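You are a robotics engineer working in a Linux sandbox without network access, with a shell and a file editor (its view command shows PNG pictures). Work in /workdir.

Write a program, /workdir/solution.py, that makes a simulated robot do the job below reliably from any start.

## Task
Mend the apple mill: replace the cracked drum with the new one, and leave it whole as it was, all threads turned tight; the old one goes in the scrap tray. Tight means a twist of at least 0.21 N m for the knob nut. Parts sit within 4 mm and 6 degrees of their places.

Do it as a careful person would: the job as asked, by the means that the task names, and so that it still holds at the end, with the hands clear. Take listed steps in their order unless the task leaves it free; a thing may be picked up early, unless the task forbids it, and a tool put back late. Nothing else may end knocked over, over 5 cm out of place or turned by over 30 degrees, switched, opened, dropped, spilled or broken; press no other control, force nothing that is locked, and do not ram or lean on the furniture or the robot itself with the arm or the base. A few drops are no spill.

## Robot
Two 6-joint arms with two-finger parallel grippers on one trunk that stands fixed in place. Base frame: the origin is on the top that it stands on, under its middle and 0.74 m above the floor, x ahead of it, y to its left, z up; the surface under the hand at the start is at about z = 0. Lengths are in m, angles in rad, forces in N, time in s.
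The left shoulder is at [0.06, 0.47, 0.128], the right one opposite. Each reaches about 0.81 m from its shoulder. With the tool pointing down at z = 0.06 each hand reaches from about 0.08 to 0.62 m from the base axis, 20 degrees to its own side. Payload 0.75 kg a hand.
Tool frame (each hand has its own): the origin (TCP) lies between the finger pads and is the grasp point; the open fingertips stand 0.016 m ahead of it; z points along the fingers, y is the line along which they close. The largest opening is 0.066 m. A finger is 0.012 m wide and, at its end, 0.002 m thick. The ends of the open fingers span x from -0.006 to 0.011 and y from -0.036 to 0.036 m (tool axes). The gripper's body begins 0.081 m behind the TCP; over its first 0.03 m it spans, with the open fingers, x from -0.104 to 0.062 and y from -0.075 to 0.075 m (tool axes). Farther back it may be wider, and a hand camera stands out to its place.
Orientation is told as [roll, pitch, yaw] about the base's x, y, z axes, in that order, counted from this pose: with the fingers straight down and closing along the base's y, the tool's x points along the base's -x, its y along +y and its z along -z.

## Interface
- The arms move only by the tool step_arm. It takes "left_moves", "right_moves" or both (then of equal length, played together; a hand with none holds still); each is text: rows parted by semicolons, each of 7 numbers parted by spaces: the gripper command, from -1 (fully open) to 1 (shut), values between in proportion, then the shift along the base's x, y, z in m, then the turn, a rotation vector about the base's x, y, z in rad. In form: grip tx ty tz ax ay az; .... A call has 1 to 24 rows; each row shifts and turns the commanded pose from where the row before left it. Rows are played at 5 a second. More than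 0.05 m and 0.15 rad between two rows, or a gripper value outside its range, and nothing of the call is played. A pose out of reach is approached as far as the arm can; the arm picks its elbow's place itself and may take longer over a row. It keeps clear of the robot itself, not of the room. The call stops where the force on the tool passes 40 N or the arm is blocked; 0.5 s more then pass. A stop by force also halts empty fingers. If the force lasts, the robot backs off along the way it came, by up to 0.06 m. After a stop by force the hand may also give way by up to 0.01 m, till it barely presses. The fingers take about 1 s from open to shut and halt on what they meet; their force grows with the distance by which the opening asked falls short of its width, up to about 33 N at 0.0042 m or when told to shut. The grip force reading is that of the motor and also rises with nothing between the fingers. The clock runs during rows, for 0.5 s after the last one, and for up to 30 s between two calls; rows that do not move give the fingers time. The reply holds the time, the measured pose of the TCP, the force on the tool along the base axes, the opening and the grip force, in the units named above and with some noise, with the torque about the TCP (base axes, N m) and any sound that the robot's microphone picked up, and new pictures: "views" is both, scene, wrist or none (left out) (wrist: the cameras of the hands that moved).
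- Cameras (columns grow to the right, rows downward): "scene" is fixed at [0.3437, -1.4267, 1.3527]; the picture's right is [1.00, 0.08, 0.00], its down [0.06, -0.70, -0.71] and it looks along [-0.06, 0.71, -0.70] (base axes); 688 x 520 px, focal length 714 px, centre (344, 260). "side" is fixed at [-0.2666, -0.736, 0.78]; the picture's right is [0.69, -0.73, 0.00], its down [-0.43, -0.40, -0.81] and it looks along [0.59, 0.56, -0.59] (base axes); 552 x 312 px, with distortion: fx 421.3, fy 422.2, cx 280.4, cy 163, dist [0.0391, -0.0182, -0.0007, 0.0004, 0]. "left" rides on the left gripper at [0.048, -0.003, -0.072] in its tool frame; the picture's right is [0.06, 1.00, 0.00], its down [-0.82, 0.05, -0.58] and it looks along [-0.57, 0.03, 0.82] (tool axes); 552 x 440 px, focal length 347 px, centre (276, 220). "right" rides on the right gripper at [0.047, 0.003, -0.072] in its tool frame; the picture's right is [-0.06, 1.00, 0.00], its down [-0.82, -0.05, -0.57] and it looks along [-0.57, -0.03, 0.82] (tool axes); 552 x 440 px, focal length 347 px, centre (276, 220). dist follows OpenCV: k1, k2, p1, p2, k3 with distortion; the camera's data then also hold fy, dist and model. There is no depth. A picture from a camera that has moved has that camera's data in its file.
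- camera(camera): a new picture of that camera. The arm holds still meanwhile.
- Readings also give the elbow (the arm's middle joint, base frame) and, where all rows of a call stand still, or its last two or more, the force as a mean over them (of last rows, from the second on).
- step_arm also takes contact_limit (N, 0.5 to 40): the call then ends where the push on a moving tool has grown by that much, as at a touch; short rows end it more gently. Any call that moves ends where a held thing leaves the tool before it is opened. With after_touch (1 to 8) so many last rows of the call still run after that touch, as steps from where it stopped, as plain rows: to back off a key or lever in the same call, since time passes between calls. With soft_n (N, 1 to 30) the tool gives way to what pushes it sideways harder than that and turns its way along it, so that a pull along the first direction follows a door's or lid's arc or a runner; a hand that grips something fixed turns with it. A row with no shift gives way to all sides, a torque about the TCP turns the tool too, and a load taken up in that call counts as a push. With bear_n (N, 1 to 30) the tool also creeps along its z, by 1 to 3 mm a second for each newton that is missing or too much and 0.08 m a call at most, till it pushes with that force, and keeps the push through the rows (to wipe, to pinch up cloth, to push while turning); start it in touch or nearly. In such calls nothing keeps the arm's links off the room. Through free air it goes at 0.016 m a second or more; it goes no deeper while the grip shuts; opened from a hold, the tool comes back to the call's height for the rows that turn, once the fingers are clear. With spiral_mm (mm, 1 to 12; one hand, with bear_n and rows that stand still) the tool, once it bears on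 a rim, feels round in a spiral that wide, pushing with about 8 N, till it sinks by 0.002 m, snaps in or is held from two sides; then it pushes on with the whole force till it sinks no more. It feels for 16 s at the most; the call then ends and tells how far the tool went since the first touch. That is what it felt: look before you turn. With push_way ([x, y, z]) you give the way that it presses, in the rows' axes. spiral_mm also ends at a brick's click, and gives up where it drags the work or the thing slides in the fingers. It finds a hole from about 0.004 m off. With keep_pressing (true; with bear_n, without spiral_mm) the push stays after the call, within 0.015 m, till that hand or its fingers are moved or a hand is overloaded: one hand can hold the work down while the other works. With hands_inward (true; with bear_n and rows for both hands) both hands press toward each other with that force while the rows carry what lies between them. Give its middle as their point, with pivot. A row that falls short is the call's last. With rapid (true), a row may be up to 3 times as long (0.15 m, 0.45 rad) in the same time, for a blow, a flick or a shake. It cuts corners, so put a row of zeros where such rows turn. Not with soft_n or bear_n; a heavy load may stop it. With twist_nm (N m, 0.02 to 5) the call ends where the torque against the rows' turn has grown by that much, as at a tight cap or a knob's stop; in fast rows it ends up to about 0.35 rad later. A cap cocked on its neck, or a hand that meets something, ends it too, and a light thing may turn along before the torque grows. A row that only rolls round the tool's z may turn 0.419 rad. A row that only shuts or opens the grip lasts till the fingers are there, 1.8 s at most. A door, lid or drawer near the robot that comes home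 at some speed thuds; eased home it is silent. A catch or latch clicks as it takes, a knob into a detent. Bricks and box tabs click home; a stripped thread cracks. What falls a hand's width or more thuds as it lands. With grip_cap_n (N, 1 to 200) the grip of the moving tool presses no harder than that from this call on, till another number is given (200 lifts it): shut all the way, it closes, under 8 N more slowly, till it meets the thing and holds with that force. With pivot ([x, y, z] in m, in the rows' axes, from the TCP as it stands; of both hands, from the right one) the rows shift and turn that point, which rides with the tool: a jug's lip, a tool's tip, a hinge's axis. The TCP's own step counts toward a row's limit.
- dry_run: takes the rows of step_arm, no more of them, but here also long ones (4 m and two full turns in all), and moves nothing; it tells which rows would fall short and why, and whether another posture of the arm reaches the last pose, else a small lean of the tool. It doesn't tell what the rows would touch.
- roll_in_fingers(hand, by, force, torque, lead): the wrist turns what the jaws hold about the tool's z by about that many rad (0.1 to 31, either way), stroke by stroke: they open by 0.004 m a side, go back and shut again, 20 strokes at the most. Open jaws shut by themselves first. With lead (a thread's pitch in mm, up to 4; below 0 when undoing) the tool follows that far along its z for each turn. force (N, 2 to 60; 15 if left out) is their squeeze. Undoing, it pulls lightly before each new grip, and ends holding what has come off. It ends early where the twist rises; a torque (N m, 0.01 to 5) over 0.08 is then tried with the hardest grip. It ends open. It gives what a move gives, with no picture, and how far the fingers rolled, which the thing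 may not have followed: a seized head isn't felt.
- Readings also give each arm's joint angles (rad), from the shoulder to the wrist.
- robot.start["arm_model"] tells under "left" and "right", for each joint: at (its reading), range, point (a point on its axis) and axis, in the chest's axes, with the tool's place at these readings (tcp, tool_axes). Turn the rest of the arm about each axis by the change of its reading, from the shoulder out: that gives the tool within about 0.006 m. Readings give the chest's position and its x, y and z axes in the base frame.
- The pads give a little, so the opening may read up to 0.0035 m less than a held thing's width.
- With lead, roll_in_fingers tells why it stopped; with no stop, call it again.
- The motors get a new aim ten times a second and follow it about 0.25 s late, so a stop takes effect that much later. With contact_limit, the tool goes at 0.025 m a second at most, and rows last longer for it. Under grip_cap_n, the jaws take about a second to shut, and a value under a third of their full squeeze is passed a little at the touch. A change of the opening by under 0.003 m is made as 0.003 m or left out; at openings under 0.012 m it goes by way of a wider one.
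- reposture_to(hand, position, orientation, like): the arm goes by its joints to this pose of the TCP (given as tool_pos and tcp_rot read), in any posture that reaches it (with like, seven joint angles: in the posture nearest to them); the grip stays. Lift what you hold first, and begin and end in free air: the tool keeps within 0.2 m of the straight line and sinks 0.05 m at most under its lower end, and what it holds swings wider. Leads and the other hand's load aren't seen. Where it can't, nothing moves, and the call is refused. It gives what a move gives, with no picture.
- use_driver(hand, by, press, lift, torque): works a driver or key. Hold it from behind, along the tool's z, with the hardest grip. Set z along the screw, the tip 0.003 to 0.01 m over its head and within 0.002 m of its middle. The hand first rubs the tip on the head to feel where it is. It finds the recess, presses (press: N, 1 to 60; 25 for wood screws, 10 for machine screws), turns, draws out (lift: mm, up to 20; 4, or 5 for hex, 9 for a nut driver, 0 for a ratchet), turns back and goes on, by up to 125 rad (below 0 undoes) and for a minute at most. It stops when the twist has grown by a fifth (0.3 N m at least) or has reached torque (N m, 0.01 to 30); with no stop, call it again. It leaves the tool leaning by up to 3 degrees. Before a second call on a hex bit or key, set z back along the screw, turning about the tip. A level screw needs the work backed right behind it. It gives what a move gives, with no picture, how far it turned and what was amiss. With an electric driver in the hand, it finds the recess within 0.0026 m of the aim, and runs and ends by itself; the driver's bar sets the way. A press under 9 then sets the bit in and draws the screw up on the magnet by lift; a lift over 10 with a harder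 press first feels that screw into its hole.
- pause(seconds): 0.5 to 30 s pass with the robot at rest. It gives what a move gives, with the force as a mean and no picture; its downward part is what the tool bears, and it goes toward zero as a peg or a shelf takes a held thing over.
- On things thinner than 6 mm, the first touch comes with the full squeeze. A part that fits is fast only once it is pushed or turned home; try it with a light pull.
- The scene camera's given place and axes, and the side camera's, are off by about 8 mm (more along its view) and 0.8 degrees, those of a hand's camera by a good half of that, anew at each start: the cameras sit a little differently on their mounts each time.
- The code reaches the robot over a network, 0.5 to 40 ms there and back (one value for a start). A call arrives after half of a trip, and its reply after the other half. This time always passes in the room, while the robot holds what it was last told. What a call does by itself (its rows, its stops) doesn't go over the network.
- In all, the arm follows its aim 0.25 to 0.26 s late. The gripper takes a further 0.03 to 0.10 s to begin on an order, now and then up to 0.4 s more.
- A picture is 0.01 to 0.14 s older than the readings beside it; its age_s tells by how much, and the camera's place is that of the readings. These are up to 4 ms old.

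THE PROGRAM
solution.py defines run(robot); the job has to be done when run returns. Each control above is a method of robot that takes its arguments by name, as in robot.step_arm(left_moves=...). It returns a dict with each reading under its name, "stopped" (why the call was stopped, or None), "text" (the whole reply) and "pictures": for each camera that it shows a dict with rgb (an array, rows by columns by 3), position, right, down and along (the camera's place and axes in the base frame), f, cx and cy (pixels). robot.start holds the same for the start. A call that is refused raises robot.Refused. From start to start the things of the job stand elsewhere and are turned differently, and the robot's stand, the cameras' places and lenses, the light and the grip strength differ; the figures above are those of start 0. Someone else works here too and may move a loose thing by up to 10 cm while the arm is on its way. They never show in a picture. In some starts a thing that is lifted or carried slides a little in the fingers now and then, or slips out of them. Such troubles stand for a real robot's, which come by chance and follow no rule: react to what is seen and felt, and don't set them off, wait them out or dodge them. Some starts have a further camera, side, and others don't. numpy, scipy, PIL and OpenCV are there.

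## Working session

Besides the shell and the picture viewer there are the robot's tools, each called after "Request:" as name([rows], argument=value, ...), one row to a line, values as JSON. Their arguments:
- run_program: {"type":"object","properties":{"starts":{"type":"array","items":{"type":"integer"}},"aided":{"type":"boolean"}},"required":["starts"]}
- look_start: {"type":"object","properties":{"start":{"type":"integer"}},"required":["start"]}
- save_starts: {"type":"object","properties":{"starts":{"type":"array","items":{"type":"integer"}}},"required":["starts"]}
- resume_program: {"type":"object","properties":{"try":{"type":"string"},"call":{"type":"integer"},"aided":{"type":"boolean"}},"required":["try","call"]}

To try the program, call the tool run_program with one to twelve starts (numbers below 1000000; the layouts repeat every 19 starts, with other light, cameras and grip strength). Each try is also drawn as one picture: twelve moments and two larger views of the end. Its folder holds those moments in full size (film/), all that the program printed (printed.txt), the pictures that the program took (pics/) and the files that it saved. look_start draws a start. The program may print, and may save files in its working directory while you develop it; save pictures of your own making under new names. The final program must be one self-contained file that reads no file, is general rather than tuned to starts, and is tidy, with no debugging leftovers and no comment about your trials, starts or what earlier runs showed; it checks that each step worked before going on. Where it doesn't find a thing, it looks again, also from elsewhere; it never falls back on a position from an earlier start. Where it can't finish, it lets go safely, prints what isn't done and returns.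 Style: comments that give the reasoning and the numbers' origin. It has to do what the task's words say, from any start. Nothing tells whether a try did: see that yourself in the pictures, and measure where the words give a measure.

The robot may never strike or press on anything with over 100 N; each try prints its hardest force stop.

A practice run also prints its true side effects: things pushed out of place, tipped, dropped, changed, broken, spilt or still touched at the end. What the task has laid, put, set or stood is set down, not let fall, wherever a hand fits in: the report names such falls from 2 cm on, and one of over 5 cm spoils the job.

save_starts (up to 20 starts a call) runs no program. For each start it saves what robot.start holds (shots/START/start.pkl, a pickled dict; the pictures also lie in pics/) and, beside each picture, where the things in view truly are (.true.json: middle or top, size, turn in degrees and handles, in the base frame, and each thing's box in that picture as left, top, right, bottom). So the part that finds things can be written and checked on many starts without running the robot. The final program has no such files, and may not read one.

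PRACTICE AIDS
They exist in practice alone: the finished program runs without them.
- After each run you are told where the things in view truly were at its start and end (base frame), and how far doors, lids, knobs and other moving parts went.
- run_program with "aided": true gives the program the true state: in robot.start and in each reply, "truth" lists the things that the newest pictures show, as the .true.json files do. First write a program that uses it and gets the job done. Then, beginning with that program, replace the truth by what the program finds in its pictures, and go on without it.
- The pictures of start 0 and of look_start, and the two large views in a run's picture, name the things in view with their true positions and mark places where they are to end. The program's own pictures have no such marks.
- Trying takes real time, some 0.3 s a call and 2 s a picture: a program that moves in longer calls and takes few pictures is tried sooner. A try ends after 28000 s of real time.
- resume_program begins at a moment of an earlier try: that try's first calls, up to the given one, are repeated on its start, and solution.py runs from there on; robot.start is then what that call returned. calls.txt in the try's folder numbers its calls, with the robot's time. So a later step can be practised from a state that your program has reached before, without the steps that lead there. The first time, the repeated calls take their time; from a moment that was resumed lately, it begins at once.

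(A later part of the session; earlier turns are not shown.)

```bash
cd /workdir && cat mk.sh && ls && wc -l src/*.py
```

```text
#!/bin/sh
# mk.sh [experiment.py [checkpoint.pkl]] -> solution.py   (no args: the final file)
if [ -z "$1" ]; then cat src/*.py > solution.py; else
cat src/*.py harness.py > solution.py
if [ -n "$2" ]; then python3 -c "
import sys,zlib,base64
f=sys.argv[1]; print('STATE=%r\nSTATE_N=%s'%(base64.b64encode(zlib.compress(open(f,'rb').read())).decode(),f[:-4].split('_')[-1]))" $2 >> solution.py; else echo "STATE=None" >> solution.py; fi
cat $1 >> solution.py; fi
python3 -m py_compile solution.py
__pycache__
an.py
ba0.py
ck.py
dbg.py
dev_arm.py
dev_arm2.py
dev_cal.py
dev_col.py
dev_dims.py
dev_finger.py
dev_id.py
dev_id2.py
dev_model.py
dev_sv.py
dev_top.py
dims0.pkl
dims1.pkl
dr.py
e1.py
e2.py
e3.py
e4.py
e5.py
e6.py
e7.py
e8.py
e9.py
ed.py
exp1.py
exp10.py
exp11.py
exp12.py
exp13.py
exp14.py
exp15.py
exp16.py
exp17.py
exp18.py
exp19.py
exp2.py
exp20.py
exp21.py
exp3.py
exp4.py
exp5.py
exp6.py
exp7.py
exp8.py
exp9.py
exp_fine.py
exp_id.py
f0.txt
f1.txt
f2.txt
fake.py
fw.py
harness.py
lf.py
lf2.py
lf3.py
lg.sh
lib.py
m1.py
m2.py
m3.py
m4.py
m5.py
m6.py
m7.py
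m8.py
m9.py
meas.py
mk.sh
mk21.py
mont.py
mov.py
moved.py
mv.py
o1.txt
o2.txt
old_e_bench.py
p1.py
pics
plot.py
q2.py
refit.py
runs
searches.pkl
shots
slides.py
slot.py
solution.py
solution_042.py
src
src_042
src_043
src_ctx10
src_ctx3
src_ctx4
src_ctx5
src_ctx6
src_ctx8a
src_ctx9
start0
steps.py
t.py
t1.py
t10.py
t11.py
t12.py
t13.py
t14.py
t2.py
t3.py
t4.py
t5.py
t6.py
t7.py
t8.py
t9.py
t_flip.py
t_mill.py
t_survey.py
thr.py
thr2.py
top.py
tr.py
tv.py
v
   252 src/a_geom.py
   385 src/b_see.py
   221 src/c_parts.py
   319 src/d_arm.py
   387 src/e_bench.py
   326 src/f_watch.py
   386 src/g_work.py
  2276 total
```

```bash
cd /workdir && ./mk.sh && cat src/a_geom.py src/b_see.py
```

```text
"""Mends the apple mill: takes it apart, lays the cracked drum in the scrap tray, fits the new
drum, puts everything back where it was and tightens both knob nuts.

The arms' readings are off by some mm and degrees, and the parts fit to less than a mm.  So
everything is reckoned in the frame of the mill, which is bolted down:

* Seeing: the shapes of the things are fitted to the edges in the hand cameras' pictures.  Each
  sight of the mill also corrects what an arm believes of its own joints and camera.
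* Planning: arm, grasp, parking spot and way are chosen anew for every move, by reach and by the
  room among the things where they were last seen.
* Handling: a part is lined up by sight, put in with a look after each short push, and seen to
  sit before the next one is begun.  A part that has slipped or was moved is searched for and
  taken again, by way of the table if it has to be stood up first.
"""

import itertools
from contextlib import suppress
from dataclasses import dataclass, field, replace
from functools import cache, cached_property

import cv2
import numpy as np
from scipy.ndimage import uniform_filter
from scipy.optimize import least_squares
from scipy.spatial import ConvexHull, cKDTree
from scipy.spatial.transform import Rotation

# ------------------------------------------------------------------ poses
# Lengths are millimetres everywhere but in the calls to the robot.  A pose is a
# 4 x 4 matrix; a small change of pose is a shift and a turn about its own origin,
# both along the base axes.

DEG = np.pi / 180
X, Y, Z = np.eye(3)
SAME = np.eye(4)


def turn(vector):
    return cv2.Rodrigues(np.asarray(vector, float))[0]


def turn_of(matrix):
    return Rotation.from_matrix(matrix).as_rotvec()


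def pose(place=(0, 0, 0), rotation=None):
    result = np.eye(4)
    result[:3, 3] = place
    if rotation is not None:
        result[:3, :3] = rotation
    return result


def turned(axis, degrees):
    return pose(rotation=turn(axis * degrees * DEG))


def inv(t):
    return pose(-t[:3, :3].T @ t[:3, 3], t[:3, :3].T)


def apply(t, points):
    return np.asarray(points, float) @ t[:3, :3].T + t[:3, 3]


def shifted(t, shift):
    return pose(t[:3, 3] + shift, t[:3, :3])


def nudged(t, change):
    return pose(t[:3, 3] + change[:3], turn(change[3:]) @ t[:3, :3])


def pivoted(t, pivot, vector):
    return pose(pivot, turn(vector)) @ shifted(t, -pivot)


def change_to(new, old):
    return np.r_[new[:3, 3] - old[:3, 3], turn_of(new[:3, :3] @ old[:3, :3].T)]


def unit(v):
    return v / np.maximum(np.linalg.norm(v, axis=-1, keepdims=True), 1e-12)


def swing(a, b):
    """The smallest turn that takes one unit vector to another."""
    return unit(np.cross(a, b)) * np.arctan2(np.linalg.norm(np.cross(a, b)), a @ b)


def cross_matrix(v):
    return np.array([[0, -v[2], v[1]], [v[2], 0, -v[0]], [-v[1], v[0], 0]])


def lever(arm):
    """Maps a change of pose to the same change as seen at a point `arm` away."""
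    result = np.eye(6)
    result[:3, 3:] = -cross_matrix(arm)
    return result


def spread(mm, degrees):
    """Covariance of a pose from its deviations along and about the axes."""
    return np.diag(np.r_[np.ones(3) * mm, np.ones(3) * degrees * DEG] ** 2)


def carried(cov, where, about=None):
    """A covariance given in a pose's own axes, as it holds for that pose in the base axes,
    or for a pose `about` that is fast with it."""
    both = np.kron(np.eye(2), where[:3, :3])
    if about is not None:
        both = lever(about[:3, 3] - where[:3, 3]) @ both
    return both @ cov @ both.T


def apart(a, b):
    """The distance (mm) and the angle (degrees) between two poses."""
    change = change_to(a, b)
    return np.linalg.norm(change[:3]), np.linalg.norm(change[3:]) / DEG


def wrapped(angle, period=2 * np.pi):
    return (angle + period / 2) % period - period / 2


def yaw_of(t):
    return np.arctan2(t[1, 0] - t[0, 1], t[0, 0] + t[1, 1])


def flattened(t):
    """The nearest pose that stands level on the table."""
    return pose(t[:3, 3] * (1, 1, 0), turn(Z * yaw_of(t)))


# ------------------------------------------------------------------ shapes

class Solid:
    """A convex body between two like polygons, less any convex holes."""

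    def __init__(self, first, second, stuff=None, holes=()):
        self.stuff, self.holes = stuff, holes
        first, second = np.array(first, float), np.array(second, float)
        self.corners = np.vstack([first, second])
        n = len(first)
        i, j = np.arange(n), (np.arange(n) + 1) % n
        sides = np.cross(second[j] - first, second - first[j])
        ends = [np.cross(p - p.mean(0), p[j] - p.mean(0)).sum(0) for p in (first, second)]
        normals = unit(np.vstack([sides, *ends]))
        on_face = np.vstack([(first + first[j] + second + second[j]) / 4, first.mean(0), second.mean(0)])
        normals *= np.sign(((on_face - self.corners.mean(0)) * normals).sum(1))[:, None]
        self.planes = np.c_[normals, (normals * on_face).sum(1)]
        self.edges = np.stack([np.vstack([first, second, first[j]]), np.vstack([first[j], second[j], second[j]])], 1)
        self.edge_faces = np.c_[np.r_[i, i, i], np.r_[np.full(n, n), np.full(n, n + 1), j]]

    def moved(self, where):
        return Solid(*np.split(apply(where, self.corners), 2), self.stuff, [hole.moved(where) for hole in self.holes])

    def outside(self, points):
        """How far at least each point lies outside it; below zero within."""
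        far = (self.planes[:, :3] @ points.T - self.planes[:, 3:]).max(0)
        for hole in self.holes:
            far = np.maximum(far, -hole.outside(points))
        return far

    def surface(self, gap, scale=0.998):
        """Points just under its faces and those of its holes, at most `gap` apart."""
        def between(a, b):
            return np.linspace(a, b, 2 + int(np.linalg.norm(b - a, axis=1).max() / gap)).reshape(-1, 3)

        ends = self.corners.reshape(2, -1, 3)
        rims = between(self.corners, np.roll(ends, 1, 1).reshape(-1, 3)).reshape(-1, *ends.shape)
        first, second = rims[:, 0].reshape(-1, 3), rims[:, 1].reshape(-1, 3)
        points = np.vstack([between(first, second)] + [between(rim, 0 * rim + rim.mean(0)) for rim in (first, second)])
        points = self.corners.mean(0) + scale * (points - self.corners.mean(0))
        if not self.holes:
            return points
        points = np.vstack([points] + [hole.surface(gap, 1.002) for hole in self.holes])
        return points[self.outside(points) < 0.005]


def slab(x, y, z):
    return [(x[0], y[0], z), (x[1], y[0], z), (x[1], y[1], z), (x[0], y[1], z)]


def both_ways(span):
    return span if isinstance(span, tuple) else (-span, span)


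def box(x, y, z, stuff=None, holes=()):
    """Each span is (from, to), or one number for as much either way."""
    x, y, z = map(both_ways, (x, y, z))
    return Solid(slab(x, y, z[0]), slab(x, y, z[1]), stuff, holes)


def rod(axis, span, radius, stuff=None, holes=(), at=(0, 0, 0), facets=24):
    """A cylinder along a coordinate axis; with two radii, a cone."""
    angle = (np.arange(facets) + 0.5) * 2 * np.pi / facets
    circle = np.outer(np.cos(angle), np.roll(axis, 1)) + np.outer(np.sin(angle), np.roll(axis, 2))
    ends = [circle * r + axis * s + at for r, s in zip(np.ones(2) * radius, both_ways(span))]
    return Solid(*ends, stuff, holes)


class Shape:
    """A rigid part: its solids, packed for casting rays and listing edges."""

    def __init__(self, *solids, creases=True):
        self.solids, self.creases = solids, creases
        holes = [(k, hole) for k, solid in enumerate(solids) for hole in solid.holes]
        every = list(solids) + [hole for _, hole in holes]
        sizes = [len(s.planes) for s in every]
        self.starts = np.cumsum([0] + sizes[:-1])
        self.planes = np.vstack([s.planes for s in every])
        self.hole_in = [(k, len(solids) + i) for i, (k, _) in enumerate(holes)]
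        self.stuff = np.array([s.stuff for s in solids])
        self.edges = np.vstack([s.edges for s in every])
        self.edge_faces = np.vstack([s.edge_faces + start for s, start in zip(every, self.starts)])
        self.of_hole = np.concatenate([np.full(len(s.edges), k >= len(solids)) for k, s in enumerate(every)])
        normals = self.planes[self.edge_faces, :3]
        self.sharp = (normals[:, 0] * normals[:, 1]).sum(1) < np.cos(32 * DEG)
        self.corners = np.vstack([s.corners for s in solids])
        self.middle = (self.corners.min(0) + self.corners.max(0)) / 2
        self.radius = np.linalg.norm(self.corners - self.middle, axis=1).max()

    @cached_property
    def skin(self):
        """Points all over its surface, and the stuff at each."""
        gap = np.clip(self.radius / 22, 2, 12)
        faces = [solid.surface(gap) for solid in self.solids]
        points, stuff = np.vstack(faces), np.repeat(self.stuff, [len(face) for face in faces])
        kept = np.unique(np.round(points / gap * 1.4), axis=0, return_index=True)[1]
        return points[kept], stuff[kept]

    def cast(self, origin, rays):
        """How far along each ray the part is met (inf if not), and its stuff there."""
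        depth, stuff = np.full(len(rays), np.inf), np.zeros(len(rays), int)
        near = np.linalg.norm(np.cross(unit(rays), self.middle - origin), axis=1) < self.radius
        if not near.any():
            return depth, stuff
        slope = (self.planes[:, :3] @ rays[near].T).astype(np.float32)
        slope[slope == 0] = 1e-9
        t = (self.planes[:, 3] - self.planes[:, :3] @ origin).astype(np.float32)[:, None] / slope
        ends = np.r_[self.starts[1:], len(t)]
        enter, leave = np.where(slope < 0, t, -np.inf), np.where(slope > 0, t, np.inf)
        enter = np.array([enter[a:b].max(0) for a, b in zip(self.starts, ends)])
        leave = np.array([leave[a:b].min(0) for a, b in zip(self.starts, ends)])
        for k, h in self.hole_in * 2:
            inside = (enter[h] < enter[k] + 0.02) & (leave[h] > enter[k]) & (leave[h] > enter[h])
            enter[k] = np.where(inside, leave[h], enter[k])
        n = len(self.solids)
        met = np.where((enter[:n] < leave[:n] - 0.02) & (enter[:n] > 0), enter[:n], np.inf)
        depth[near], stuff[near] = met.min(0), self.stuff[met.argmin(0)]
        return depth, stuff


# ------------------------------------------------------------------ seeing

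OTHER, GREEN, RED, WOOD, OCHRE, STEEL, BLACK, RUST, BROWN, PAPER = range(10)

# What each stuff looks like: the ranges of log(red / green), log(blue / green) and
# log brightness that hold nearly all its pixels, once the table's colour is TABLE.
# OTHER is whatever lies behind the parts, which is mostly the table.
TABLE = np.array([0.07, -0.20, 5.25])
LOOKS = [
    (OTHER, (-0.05, 0.16), (-0.36, 0.05), (4.3, 9.0)),
    (GREEN, (-2.00, -0.05), (-0.70, 0.05), (0.0, 9.0)),
    (RED, (0.50, 3.00), (-0.50, 0.15), (0.0, 9.0)),
    (WOOD, (0.18, 0.52), (-0.85, -0.36), (3.3, 9.0)),
    (OCHRE, (0.17, 0.75), (-1.50, -0.48), (3.0, 9.0)),
    (OCHRE, (0.00, 0.20), (-0.90, -0.36), (5.2, 9.0)),    # where it glares
    (STEEL, (-0.08, 0.28), (-0.48, 0.12), (3.6, 9.0)),
    (BLACK, (-0.15, 0.22), (-0.32, 0.25), (0.0, 4.3)),
    (RUST, (0.05, 0.90), (-0.60, 0.00), (0.0, 4.9)),
    (BROWN, (0.13, 0.30), (-0.38, -0.10), (2.5, 4.8)),
    (PAPER, (-0.05, 0.08), (-0.14, 0.10), (4.9, 9.0)),
]
LOOK_SOFTNESS = np.array([0.05, 0.06, 0.2], np.float32)
DEEP_SHADOW = 3.3   # below this brightness a pixel's colour is mostly grain


def likenesses(colour):
    """For each stuff, how much each pixel looks like it: 0 to 255."""
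    looks = np.zeros((PAPER + 1, *colour.shape[:2]), np.float32)
    for stuff, *ranges in LOOKS:
        low, high = np.float32(ranges).T
        outside = np.maximum(np.maximum(low - colour, colour - high), 0) / LOOK_SOFTNESS
        looks[stuff] = np.maximum(looks[stuff], np.exp(-0.5 * (outside ** 2).sum(2)))
    dark = colour[..., 2] < DEEP_SHADOW
    looks[OTHER] = np.maximum(looks[OTHER], 0.3)
    looks[GREEN] = np.maximum(looks[GREEN], 0.8 * dark)
    looks[:PAPER] = np.maximum(looks[:PAPER], 0.5 * dark)
    # Walls are as pale as the leaflet, but have no print on them.
    printed = np.float32(cv2.blur(colour[..., 2], (7, 7)) - colour[..., 2] > 0.05)
    printed *= cv2.morphologyEx(looks[PAPER], cv2.MORPH_CLOSE, np.ones((11, 11), np.uint8))
    looks[PAPER] = np.minimum(cv2.dilate(looks[PAPER], None, iterations=3), cv2.GaussianBlur(printed, (0, 0), 10) / 0.03)
    return np.uint8(255 * looks)


class View:
    """A picture, free of distortion, with the pose its camera is believed to have."""

    def __init__(self, picture, tint=(0, 0, 0)):
        rgb = np.asarray(picture["rgb"], np.uint8)
        self.f, self.centre = picture["f"], np.array([picture["cx"], picture["cy"]]) - 0.5
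        if picture.get("dist") is not None:
            def lens(fy):
                return np.array([[self.f, 0, self.centre[0]], [0, fy, self.centre[1]], [0, 0, 1]])
            rgb = cv2.undistort(rgb, lens(picture.get("fy", self.f)), np.array(picture["dist"]), None, lens(self.f))
        self.rgb = rgb
        self.size = np.array(rgb.shape[1::-1])
        axes = np.array([picture["right"], picture["down"], picture["along"]]).T
        self.camera = pose(np.array(picture["position"]) * 1000, Rotation.from_matrix(axes).as_matrix())
        # How far a fixed camera's given place is off, as the task tells it.
        self.doubt, self.joints = spread(10, 0.8), None
        # The square root evens out the grain between dark and bright areas.
        self.tone = cv2.GaussianBlur(np.sqrt(rgb.astype(np.float32) + 12), (0, 0), 0.7)
        red, green, blue = cv2.split(np.log(cv2.GaussianBlur(rgb.astype(np.float32), (0, 0), 0.9) + 12))
        colour = cv2.merge([red - green, blue - green, (red + green + blue) / 3]) - np.float32(tint)
        self.colour, self.looks = np.float16(colour), likenesses(colour)
        self.blind = np.zeros(rgb.shape[:2], bool)

    def table_tint(self, base=SAME):
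        """What is left of the camera's colour cast, by the pale pixels on the table before the robot."""
        pixels = self.project(apply(base, np.mgrid[0:400:10, -400:400:10, 0:1].reshape(3, -1).T))[0]
        column, row = pixels[self.shows(pixels)].astype(int).T
        colour = np.float32(self.colour[row, column])
        pale = (abs(colour - TABLE) < (0.15, 0.2, 0.85)).all(1)
        return np.median(colour[pale], 0) - TABLE if pale.sum() > 30 else np.zeros(3)

    def doubt_at(self, where):
        """The doubt about a thing's pose that comes from the doubt about the camera's."""
        to_thing = lever(where[:3, 3] - self.camera[:3, 3])
        return to_thing @ self.doubt @ to_thing.T

    def project(self, points):
        local = apply(inv(self.camera), points)
        return self.f * local[..., :2] / np.maximum(local[..., 2:], 1) + self.centre, local[..., 2]

    def rays(self, pixels):
        flat = (np.asarray(pixels, float) - self.centre) / self.f
< truncated lines 340-367 >
...en(rays), OTHER)
        for shape, where in bodies:
            d, s = shape.cast(apply(inv(where), self.camera[:3, 3]), rays @ where[:3, :3])
            stuff, depth = np.where(d < depth, s, stuff), np.minimum(d, depth)
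        return depth, stuff


class Outline:
    """Points on those edges of a part that a view should show."""

    def __init__(self, view, shape, where, others=(), gap=5.0):
        eye = apply(inv(where), view.camera[:3, 3])
        facing = (shape.planes[:, :3] @ eye > shape.planes[:, 3])[shape.edge_faces]
        ends, depth = view.project(apply(where, shape.edges))
        wanted = np.where(shape.of_hole, shape.sharp, (facing[:, 0] != facing[:, 1]) | (facing[:, 0] & shape.sharp))
        wanted &= depth.min(1) > 8
        length = np.minimum(np.linalg.norm(ends[:, 1] - ends[:, 0], axis=1), 900) * wanted
        marks = np.arange(gap / 2, length.sum(), gap)
        edge = np.searchsorted(np.cumsum(length), marks)
        part = 1 - (np.cumsum(length)[edge] - marks) / length[edge]
        points = shape.edges[edge, 0] + part[:, None] * (shape.edges[edge, 1] - shape.edges[edge, 0])
        pixels, depth = view.project(apply(where, points))
        normals = unit(ends[edge, 1] - ends[edge, 0])[:, ::-1] * (1, -1)
        keep = view.shows(pixels)
        edge, part, points, pixels, depth, normals = (a[keep] for a in (edge, part, points, pixels, depth, normals))
        # A ray to either side tells whether the edge is hidden, whether the surface
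        # really breaks there, and which two stuffs meet.
        beside = np.vstack([pixels - 0.8 * normals, pixels + 0.8 * normals])
        met, stuff = (a.reshape(2, -1) for a in view.cast(beside, [(shape, where), *others]))
        behind = (1 - depth / met) * view.f
        keep = (behind.max(0) > -4) & (behind.min(0) < 4) & (behind.min(0) > -20)
        keep &= (np.abs(behind.sum(0)) > 0.3) & shape.creases | (stuff[0] != stuff[1])
        self.edge, self.part, self.points, self.normals = edge[keep], part[keep], points[keep], normals[keep]
        self.pixels, self.stuff = pixels[keep], stuff[:, keep].T
        self.step = (behind.max(0) > 8)[keep]

    def motion(self, view, where):
        """Where the points show, and how they move there as the pose is nudged."""
        world = apply(where, self.points)
        pixels, depth = view.project(world)
        flat = (pixels - view.centre) / view.f
        axes = view.camera[:3, :3].T
        by_shift = (axes[:2] - flat[:, :, None] * axes[2]) * (view.f / np.maximum(depth, 1))[:, None, None]
        return pixels, np.concatenate([by_shift, np.cross((world - where[:3, 3])[:, None], by_shift)], 2)


def sample(image, pixels):
    pixels = pixels.astype(np.float32)
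    return cv2.remap(image, pixels[..., 0], pixels[..., 1], cv2.INTER_LINEAR, borderMode=cv2.BORDER_REPLICATE)


def edges_across(view, outline, reach):
    """The picture's edges across each outline point: their offsets (px) and weights."""
    offsets = np.arange(-reach - 1, reach + 1.1, 0.5)
    line = outline.pixels[:, None] + offsets[:, None] * outline.normals[:, None]
    along = (outline.normals[:, ::-1] * (1, -1))[:, None]
    tone = sum(sample(view.tone, line + k * along) for k in (-1.5, 0, 1.5)) / 3
    slope = np.linalg.norm(tone[:, 2:] - tone[:, :-2], axis=2)
    before, here, after = slope[:, :-2], slope[:, 1:-1], slope[:, 2:]
    peak = (here > before) & (here >= after) & view.shows(line[:, 2:-2], 1)
    offset = offsets[2:-2] + 0.25 * (after - before) / np.maximum(2 * here - before - after, 1e-6)
    fits = view.parts(line[:, 2:-2], 2.5 * outline.normals[:, None], outline.stuff[:, None])
    weight = peak * here ** 2 / (here ** 2 + 0.4 ** 2) * (0.08 + 0.92 * np.sqrt(fits))
    best = np.argsort(-weight, axis=1)[:, :4]
    return np.take_along_axis(offset, best, 1), np.take_along_axis(weight, best, 1)


@dataclass
class Sighting:
    """A part's pose as fitted to one view."""
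    pose: np.ndarray
    cov: np.ndarray        # what is left of the doubt about it
    weight: np.ndarray     # what the picture alone knows (inverse covariance) ...
    pull: np.ndarray       # ... and its gradient at that pose
    share: float           # of the outline that has a fitting edge
    count: float           # of such points

    @property
    def merit(self):
        """The share, marked down where only a few points stand behind it."""
        return self.share * self.count / (self.count + 10)

    def alone(self):
        """The covariance and the pose that the picture would give by itself."""
        cov = np.linalg.inv(self.weight + np.linalg.inv(spread(30, 10)))
        return cov, nudged(self.pose, cov @ self.pull)


def rough_poses(view, shape, where, cov, others, number):
    """The best few of many poses drawn from the doubt about a part."""
    outline = Outline(view, shape, where, others, gap=4)
    if len(outline.points) < 12:
        return [where]
    pixels, motion = outline.motion(view, where)
    some = np.linspace(0, len(pixels) - 1, min(len(pixels), 220)).astype(int)
    pixels, motion, normals, stuff = pixels[some], motion[some], outline.normals[some], outline.stuff[some]
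    doubt = np.sqrt(np.einsum("nij,jk,nik->n", motion, cov, motion).mean())
    if doubt < 2.5:
        return [where]
    heading = np.round(np.arctan2(normals[:, 1], normals[:, 0]) * 8 / np.pi).astype(int) % 8
    root, rng = np.linalg.cholesky(cov + 1e-12 * np.eye(6)), np.random.default_rng(0)

    def score(draws, blur):
        at = pixels + (draws @ root.T @ motion.reshape(-1, 6).T).reshape(len(draws), -1, 2)
        u, v = np.moveaxis(np.clip(np.round(at), 0, view.size - 1).astype(int), -1, 0)
        near = np.exp(-0.5 * (view.edge_distance[heading, v, u] / np.float32(8 * blur)) ** 2)
        fits = view.parts(at, (blur + 1.5) * normals, stuff)
        return ((near + 0.25) * (fits + 0.1)).mean(1) - 0.004 * (draws ** 2).sum(1)

    blur = float(np.clip(doubt / 6, 2, 5))
    draws = rng.normal(size=(int(np.clip(12 * doubt ** 2, 300, 4000)), 6))
    order, starts = np.argsort(-score(draws, blur)), []
    moves = (motion[::8].reshape(-1, 6) @ root)
    for draw in draws[order[:300]]:
        if len(starts) < 2 * number and all(np.sqrt(np.mean((moves @ (draw - s)) ** 2) * 2) > 2 * blur for s in starts):
            starts.append(draw)
    # Each is then improved by smaller draws that move the outline by some pixels.
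    gram = moves.T @ moves * 2 / len(moves)
    found = []
    for draw in starts:
        for step in (blur, blur / 1.5, 1.5):
            local = np.linalg.cholesky(np.linalg.inv(gram / step ** 2 * 2 + 2 * np.eye(6)))
            tries = np.vstack([draw, draw + rng.normal(size=(120, 6)) @ local.T])
            scores = score(tries, max(step, 1.5))
            draw = tries[np.argsort(-scores)[:4]].mean(0)
        found.append((scores.max(), draw))
    found.sort(key=lambda item: -item[0])
    return [nudged(where, root @ draw) for value, draw in found[:number] if value > found[0][0] - 0.12]


def refine(view, shape, where, prior, cov, others):
    """Pulls a part's outline onto the nearest fitting edges."""
    trust = np.linalg.inv(cov)
    seen = Sighting(where, cov, np.zeros((6, 6)), np.zeros(6), 0.0, 0.0)
    for reach in (7, 4, 3):
        outline = Outline(view, shape, where, others, gap=4)
        if len(outline.points) < 8:
            return seen
        across = np.einsum("ni,nij->nj", outline.normals, outline.motion(view, where)[1])
        offset, weight = edges_across(view, outline, reach)
        change, home = np.zeros(6), change_to(prior, where)
        for blur in np.geomspace(reach / 2.2, 0.7, 7):
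            near = weight * np.exp(-0.5 * ((offset - (across @ change)[:, None]) / blur) ** 2)
            match = near.sum(1) / (near.sum(1) + 0.1)
            goal = (near * offset).sum(1) / (near.sum(1) + 1e-9)
            # Neighbouring points err alike, so each counts as a quarter.
            rows = across.T * match / (2 * blur) ** 2
            change = np.linalg.solve(rows @ across + trust, rows @ goal + trust @ home)
        where = nudged(where, change)
    plain = np.where(outline.stuff[:, 0] != outline.stuff[:, 1], 1, np.where(outline.step, 0.5, 0.25))
    count = (np.minimum(near.max(1) * 1.5, 1) * plain).sum()
    return Sighting(where, np.linalg.inv(rows @ across + trust), rows @ across, rows @ (goal - across @ change),
                    count / plain.sum(), count)


def locate(view, shape, where, cov, others=(), tries=3):
    """Finds a part in a view, given about where it is and how sure that is."""
    cov = cov + spread(0.02, 0.01)
    trust = np.linalg.inv(cov)

    def merit(seen):
        off = change_to(seen.pose, where)
        return seen.merit - 0.004 * off @ trust @ off

    return max((refine(view, shape, start, where, cov, others)
                for start in rough_poses(view, shape, where, cov, others, tries)), key=merit)


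def unexplained(view, bodies):
    """Is one for pixels that are neither hidden nor taken up by known things of their colour."""
    drawn = np.zeros(view.looks.shape, np.uint8)
    for shape, where in bodies:
        for solid in shape.solids:
            pixels, depth = view.project(apply(where, solid.corners))
            if depth.min() > 20:
                cv2.fillConvexPoly(drawn[solid.stuff], cv2.convexHull(np.int32(pixels)), 1)
    drawn = np.array([cv2.dilate(layer, np.ones((9, 9), np.uint8)) for layer in drawn])
    return np.float32(~view.blind & ((drawn * view.looks).max(0) < 64))


def colour_chart(views, masks, stuff, points):
    """How far the views agree that a stuff is at each of a grid of points: from -1 to 1."""
    total, weight = 0, 0.1
    for view, mask in zip(views, masks):
        pixels, depth = view.project(points)
        # A near view tells more than a far one.
        share = sample(mask, pixels) * view.shows(pixels) * (depth > 60) * view.f / np.maximum(depth, 60)
        total, weight = total + share * (sample(view.looks[stuff], pixels) / np.float32(127.5) - 1), weight + share
    return np.float32(total / weight)


def best_apart(scored, number, distance, angle):
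    """The best few of some (score, pose) pairs, no two of them alike."""
    best = []
    for _, where in sorted(scored, key=lambda item: -item[0]):
        if len(best) < number and all(np.greater(apart(where, other), (distance, angle)).any() for other in best):
            best.append(where)
    return best


def likely_poses(views, shape, rests, middle, radius, bodies, number):
    """Where on the table, within `radius` of `middle`, a part may lie in one of its `rests`:
    there its surface has its colours in all views, and the table just round it has not."""
    cell = float(np.clip(shape.radius / 20, 3, 10))
    size, border = int(2 * radius / cell), int((2 * shape.radius + 20) / cell)
    steps = (np.arange(size + 2 * border) - border) * cell - radius
    grid = np.dstack(np.meshgrid(middle[0] + steps, middle[1] + steps, indexing="ij"))
    masks = [unexplained(view, bodies) for view in views]

    @cache
    def layer(stuff, height):
        return colour_chart(views, masks, stuff, np.dstack([grid, np.full(grid.shape[:2], height)]))

    points, stuff = shape.skin
    rng, found = np.random.default_rng(0), []
    on_it = rng.choice(len(points), 160)
    weights = np.float32([1 / 160] * 160 + [-0.6 / 80] * 80)
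    for rest in rests:
        body = apply(rest, points)
        footprint = cv2.convexHull(np.float32(body[:, :2]))
        beside = rng.choice(body, 3000) + unit(rng.normal(size=(3000, 3)) * (1, 1, 0)) * 5 * cell
        beside = [p for p in beside if cv2.pointPolygonTest(footprint, p[:2], True) < -2 * cell]
        spots = np.vstack([body[on_it], rng.choice(beside, 80)])
        levels = np.round(spots[:, 2] / (3 * cell)) * 3 * cell
        layers = list(map(layer, np.r_[stuff[on_it], [np.bincount(stuff).argmax()] * 80], levels))
        for yaw in range(0, 360, 10):
            shifts = np.round(apply(turned(Z, yaw), spots)[:, :2] / cell).astype(int) + border
            score = sum(w * plane[i:i + size, j:j + size] for w, plane, (i, j) in zip(weights, layers, shifts))
            for i, j in np.argwhere((score == cv2.dilate(score, np.ones((9, 9), np.uint8))) & (score > max(score.max() - 0.3, 0.1))):
                found.append((score[i, j], pose((*grid[i + border, j + border], 0)) @ turned(Z, yaw) @ rest))
    return best_apart(found, number, 6 * cell, 35)


def tumbled_poses(views, shape, middle, radius, bodies, number):
    """The same for a part that may lean on something or lie on top of it, any way up.  That is too
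    many poses to try in turn, so the best of many drawn by chance climb by steps that grow shorter."""
    (points, stuff), rng = shape.skin, np.random.default_rng(0)
    cell, reach, main = max(shape.radius / 20, 3), radius + shape.radius, np.bincount(stuff).argmax()
    grid = np.stack(np.mgrid[-reach:reach:cell, -reach:reach:cell, -cell:200:cell], -1) + middle
    masks = [unexplained(view, bodies) for view in views]
    chart = colour_chart(views, masks, main, grid.reshape(len(grid), -1, 3)).reshape(grid.shape[:3])

    def cells(at):
        return tuple(np.moveaxis(np.clip((at - grid[0, 0, 0]) / cell + 0.5, 0, np.array(chart.shape) - 1).astype(int), -1, 0))

    # It is neither within the known things nor under the table.
    chart[cells(np.vstack([apply(where, other.skin[0]) for other, where in bodies]))] = chart[:, :, 0] = -1
    body = points - shape.middle
    hull, beside = ConvexHull(body).equations, rng.choice(body, 4000) + unit(rng.normal(size=(4000, 3))) * 4 * cell
    beside = beside[(beside @ hull[:, :3].T + hull[:, 3]).max(1) > 2 * cell]
    spots = np.vstack([rng.choice(body[stuff == main], 120), rng.choice(beside, 120)])

    def score(draws):
        at = draws[:, None, :3] + spots @ Rotation.from_rotvec(-draws[:, 3:]).as_matrix()
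        return chart[cells(at)] @ np.repeat([1, -0.6], 120)

    odds = np.exp(8.0 * uniform_filter(chart, int(0.7 * shape.radius / cell)).ravel().astype(float))
    draws = np.c_[rng.choice(grid.reshape(-1, 3), 20000, p=odds / odds.sum()), Rotation.from_quat(rng.normal(size=(20000, 4))).as_rotvec()]
    draws = draws[np.argsort(-np.concatenate([score(some) for some in np.split(draws, 20)]))[:300]]
    scores = score(draws)
    for step in np.geomspace(0.3, 0.03, 150):
        tries = draws + rng.normal(size=draws.shape) * step * np.repeat([0.4 * shape.radius, 1.2], 3)
        new = score(tries)
        draws, scores = np.where((new > scores)[:, None], tries, draws), np.maximum(new, scores)
    return best_apart(zip(scores, (nudged(SAME, draw) @ pose(-shape.middle) for draw in draws)), number, 6 * cell, 25)


def is_buried(shape, where, bodies):
    """Would a good deal of a part be within other things?"""
    points = apply(where, shape.skin[0])
    return np.any([solid.outside(apply(inv(at), points)) < -1 for other, at in bodies for solid in other.solids], 0).mean() > 0.3
```

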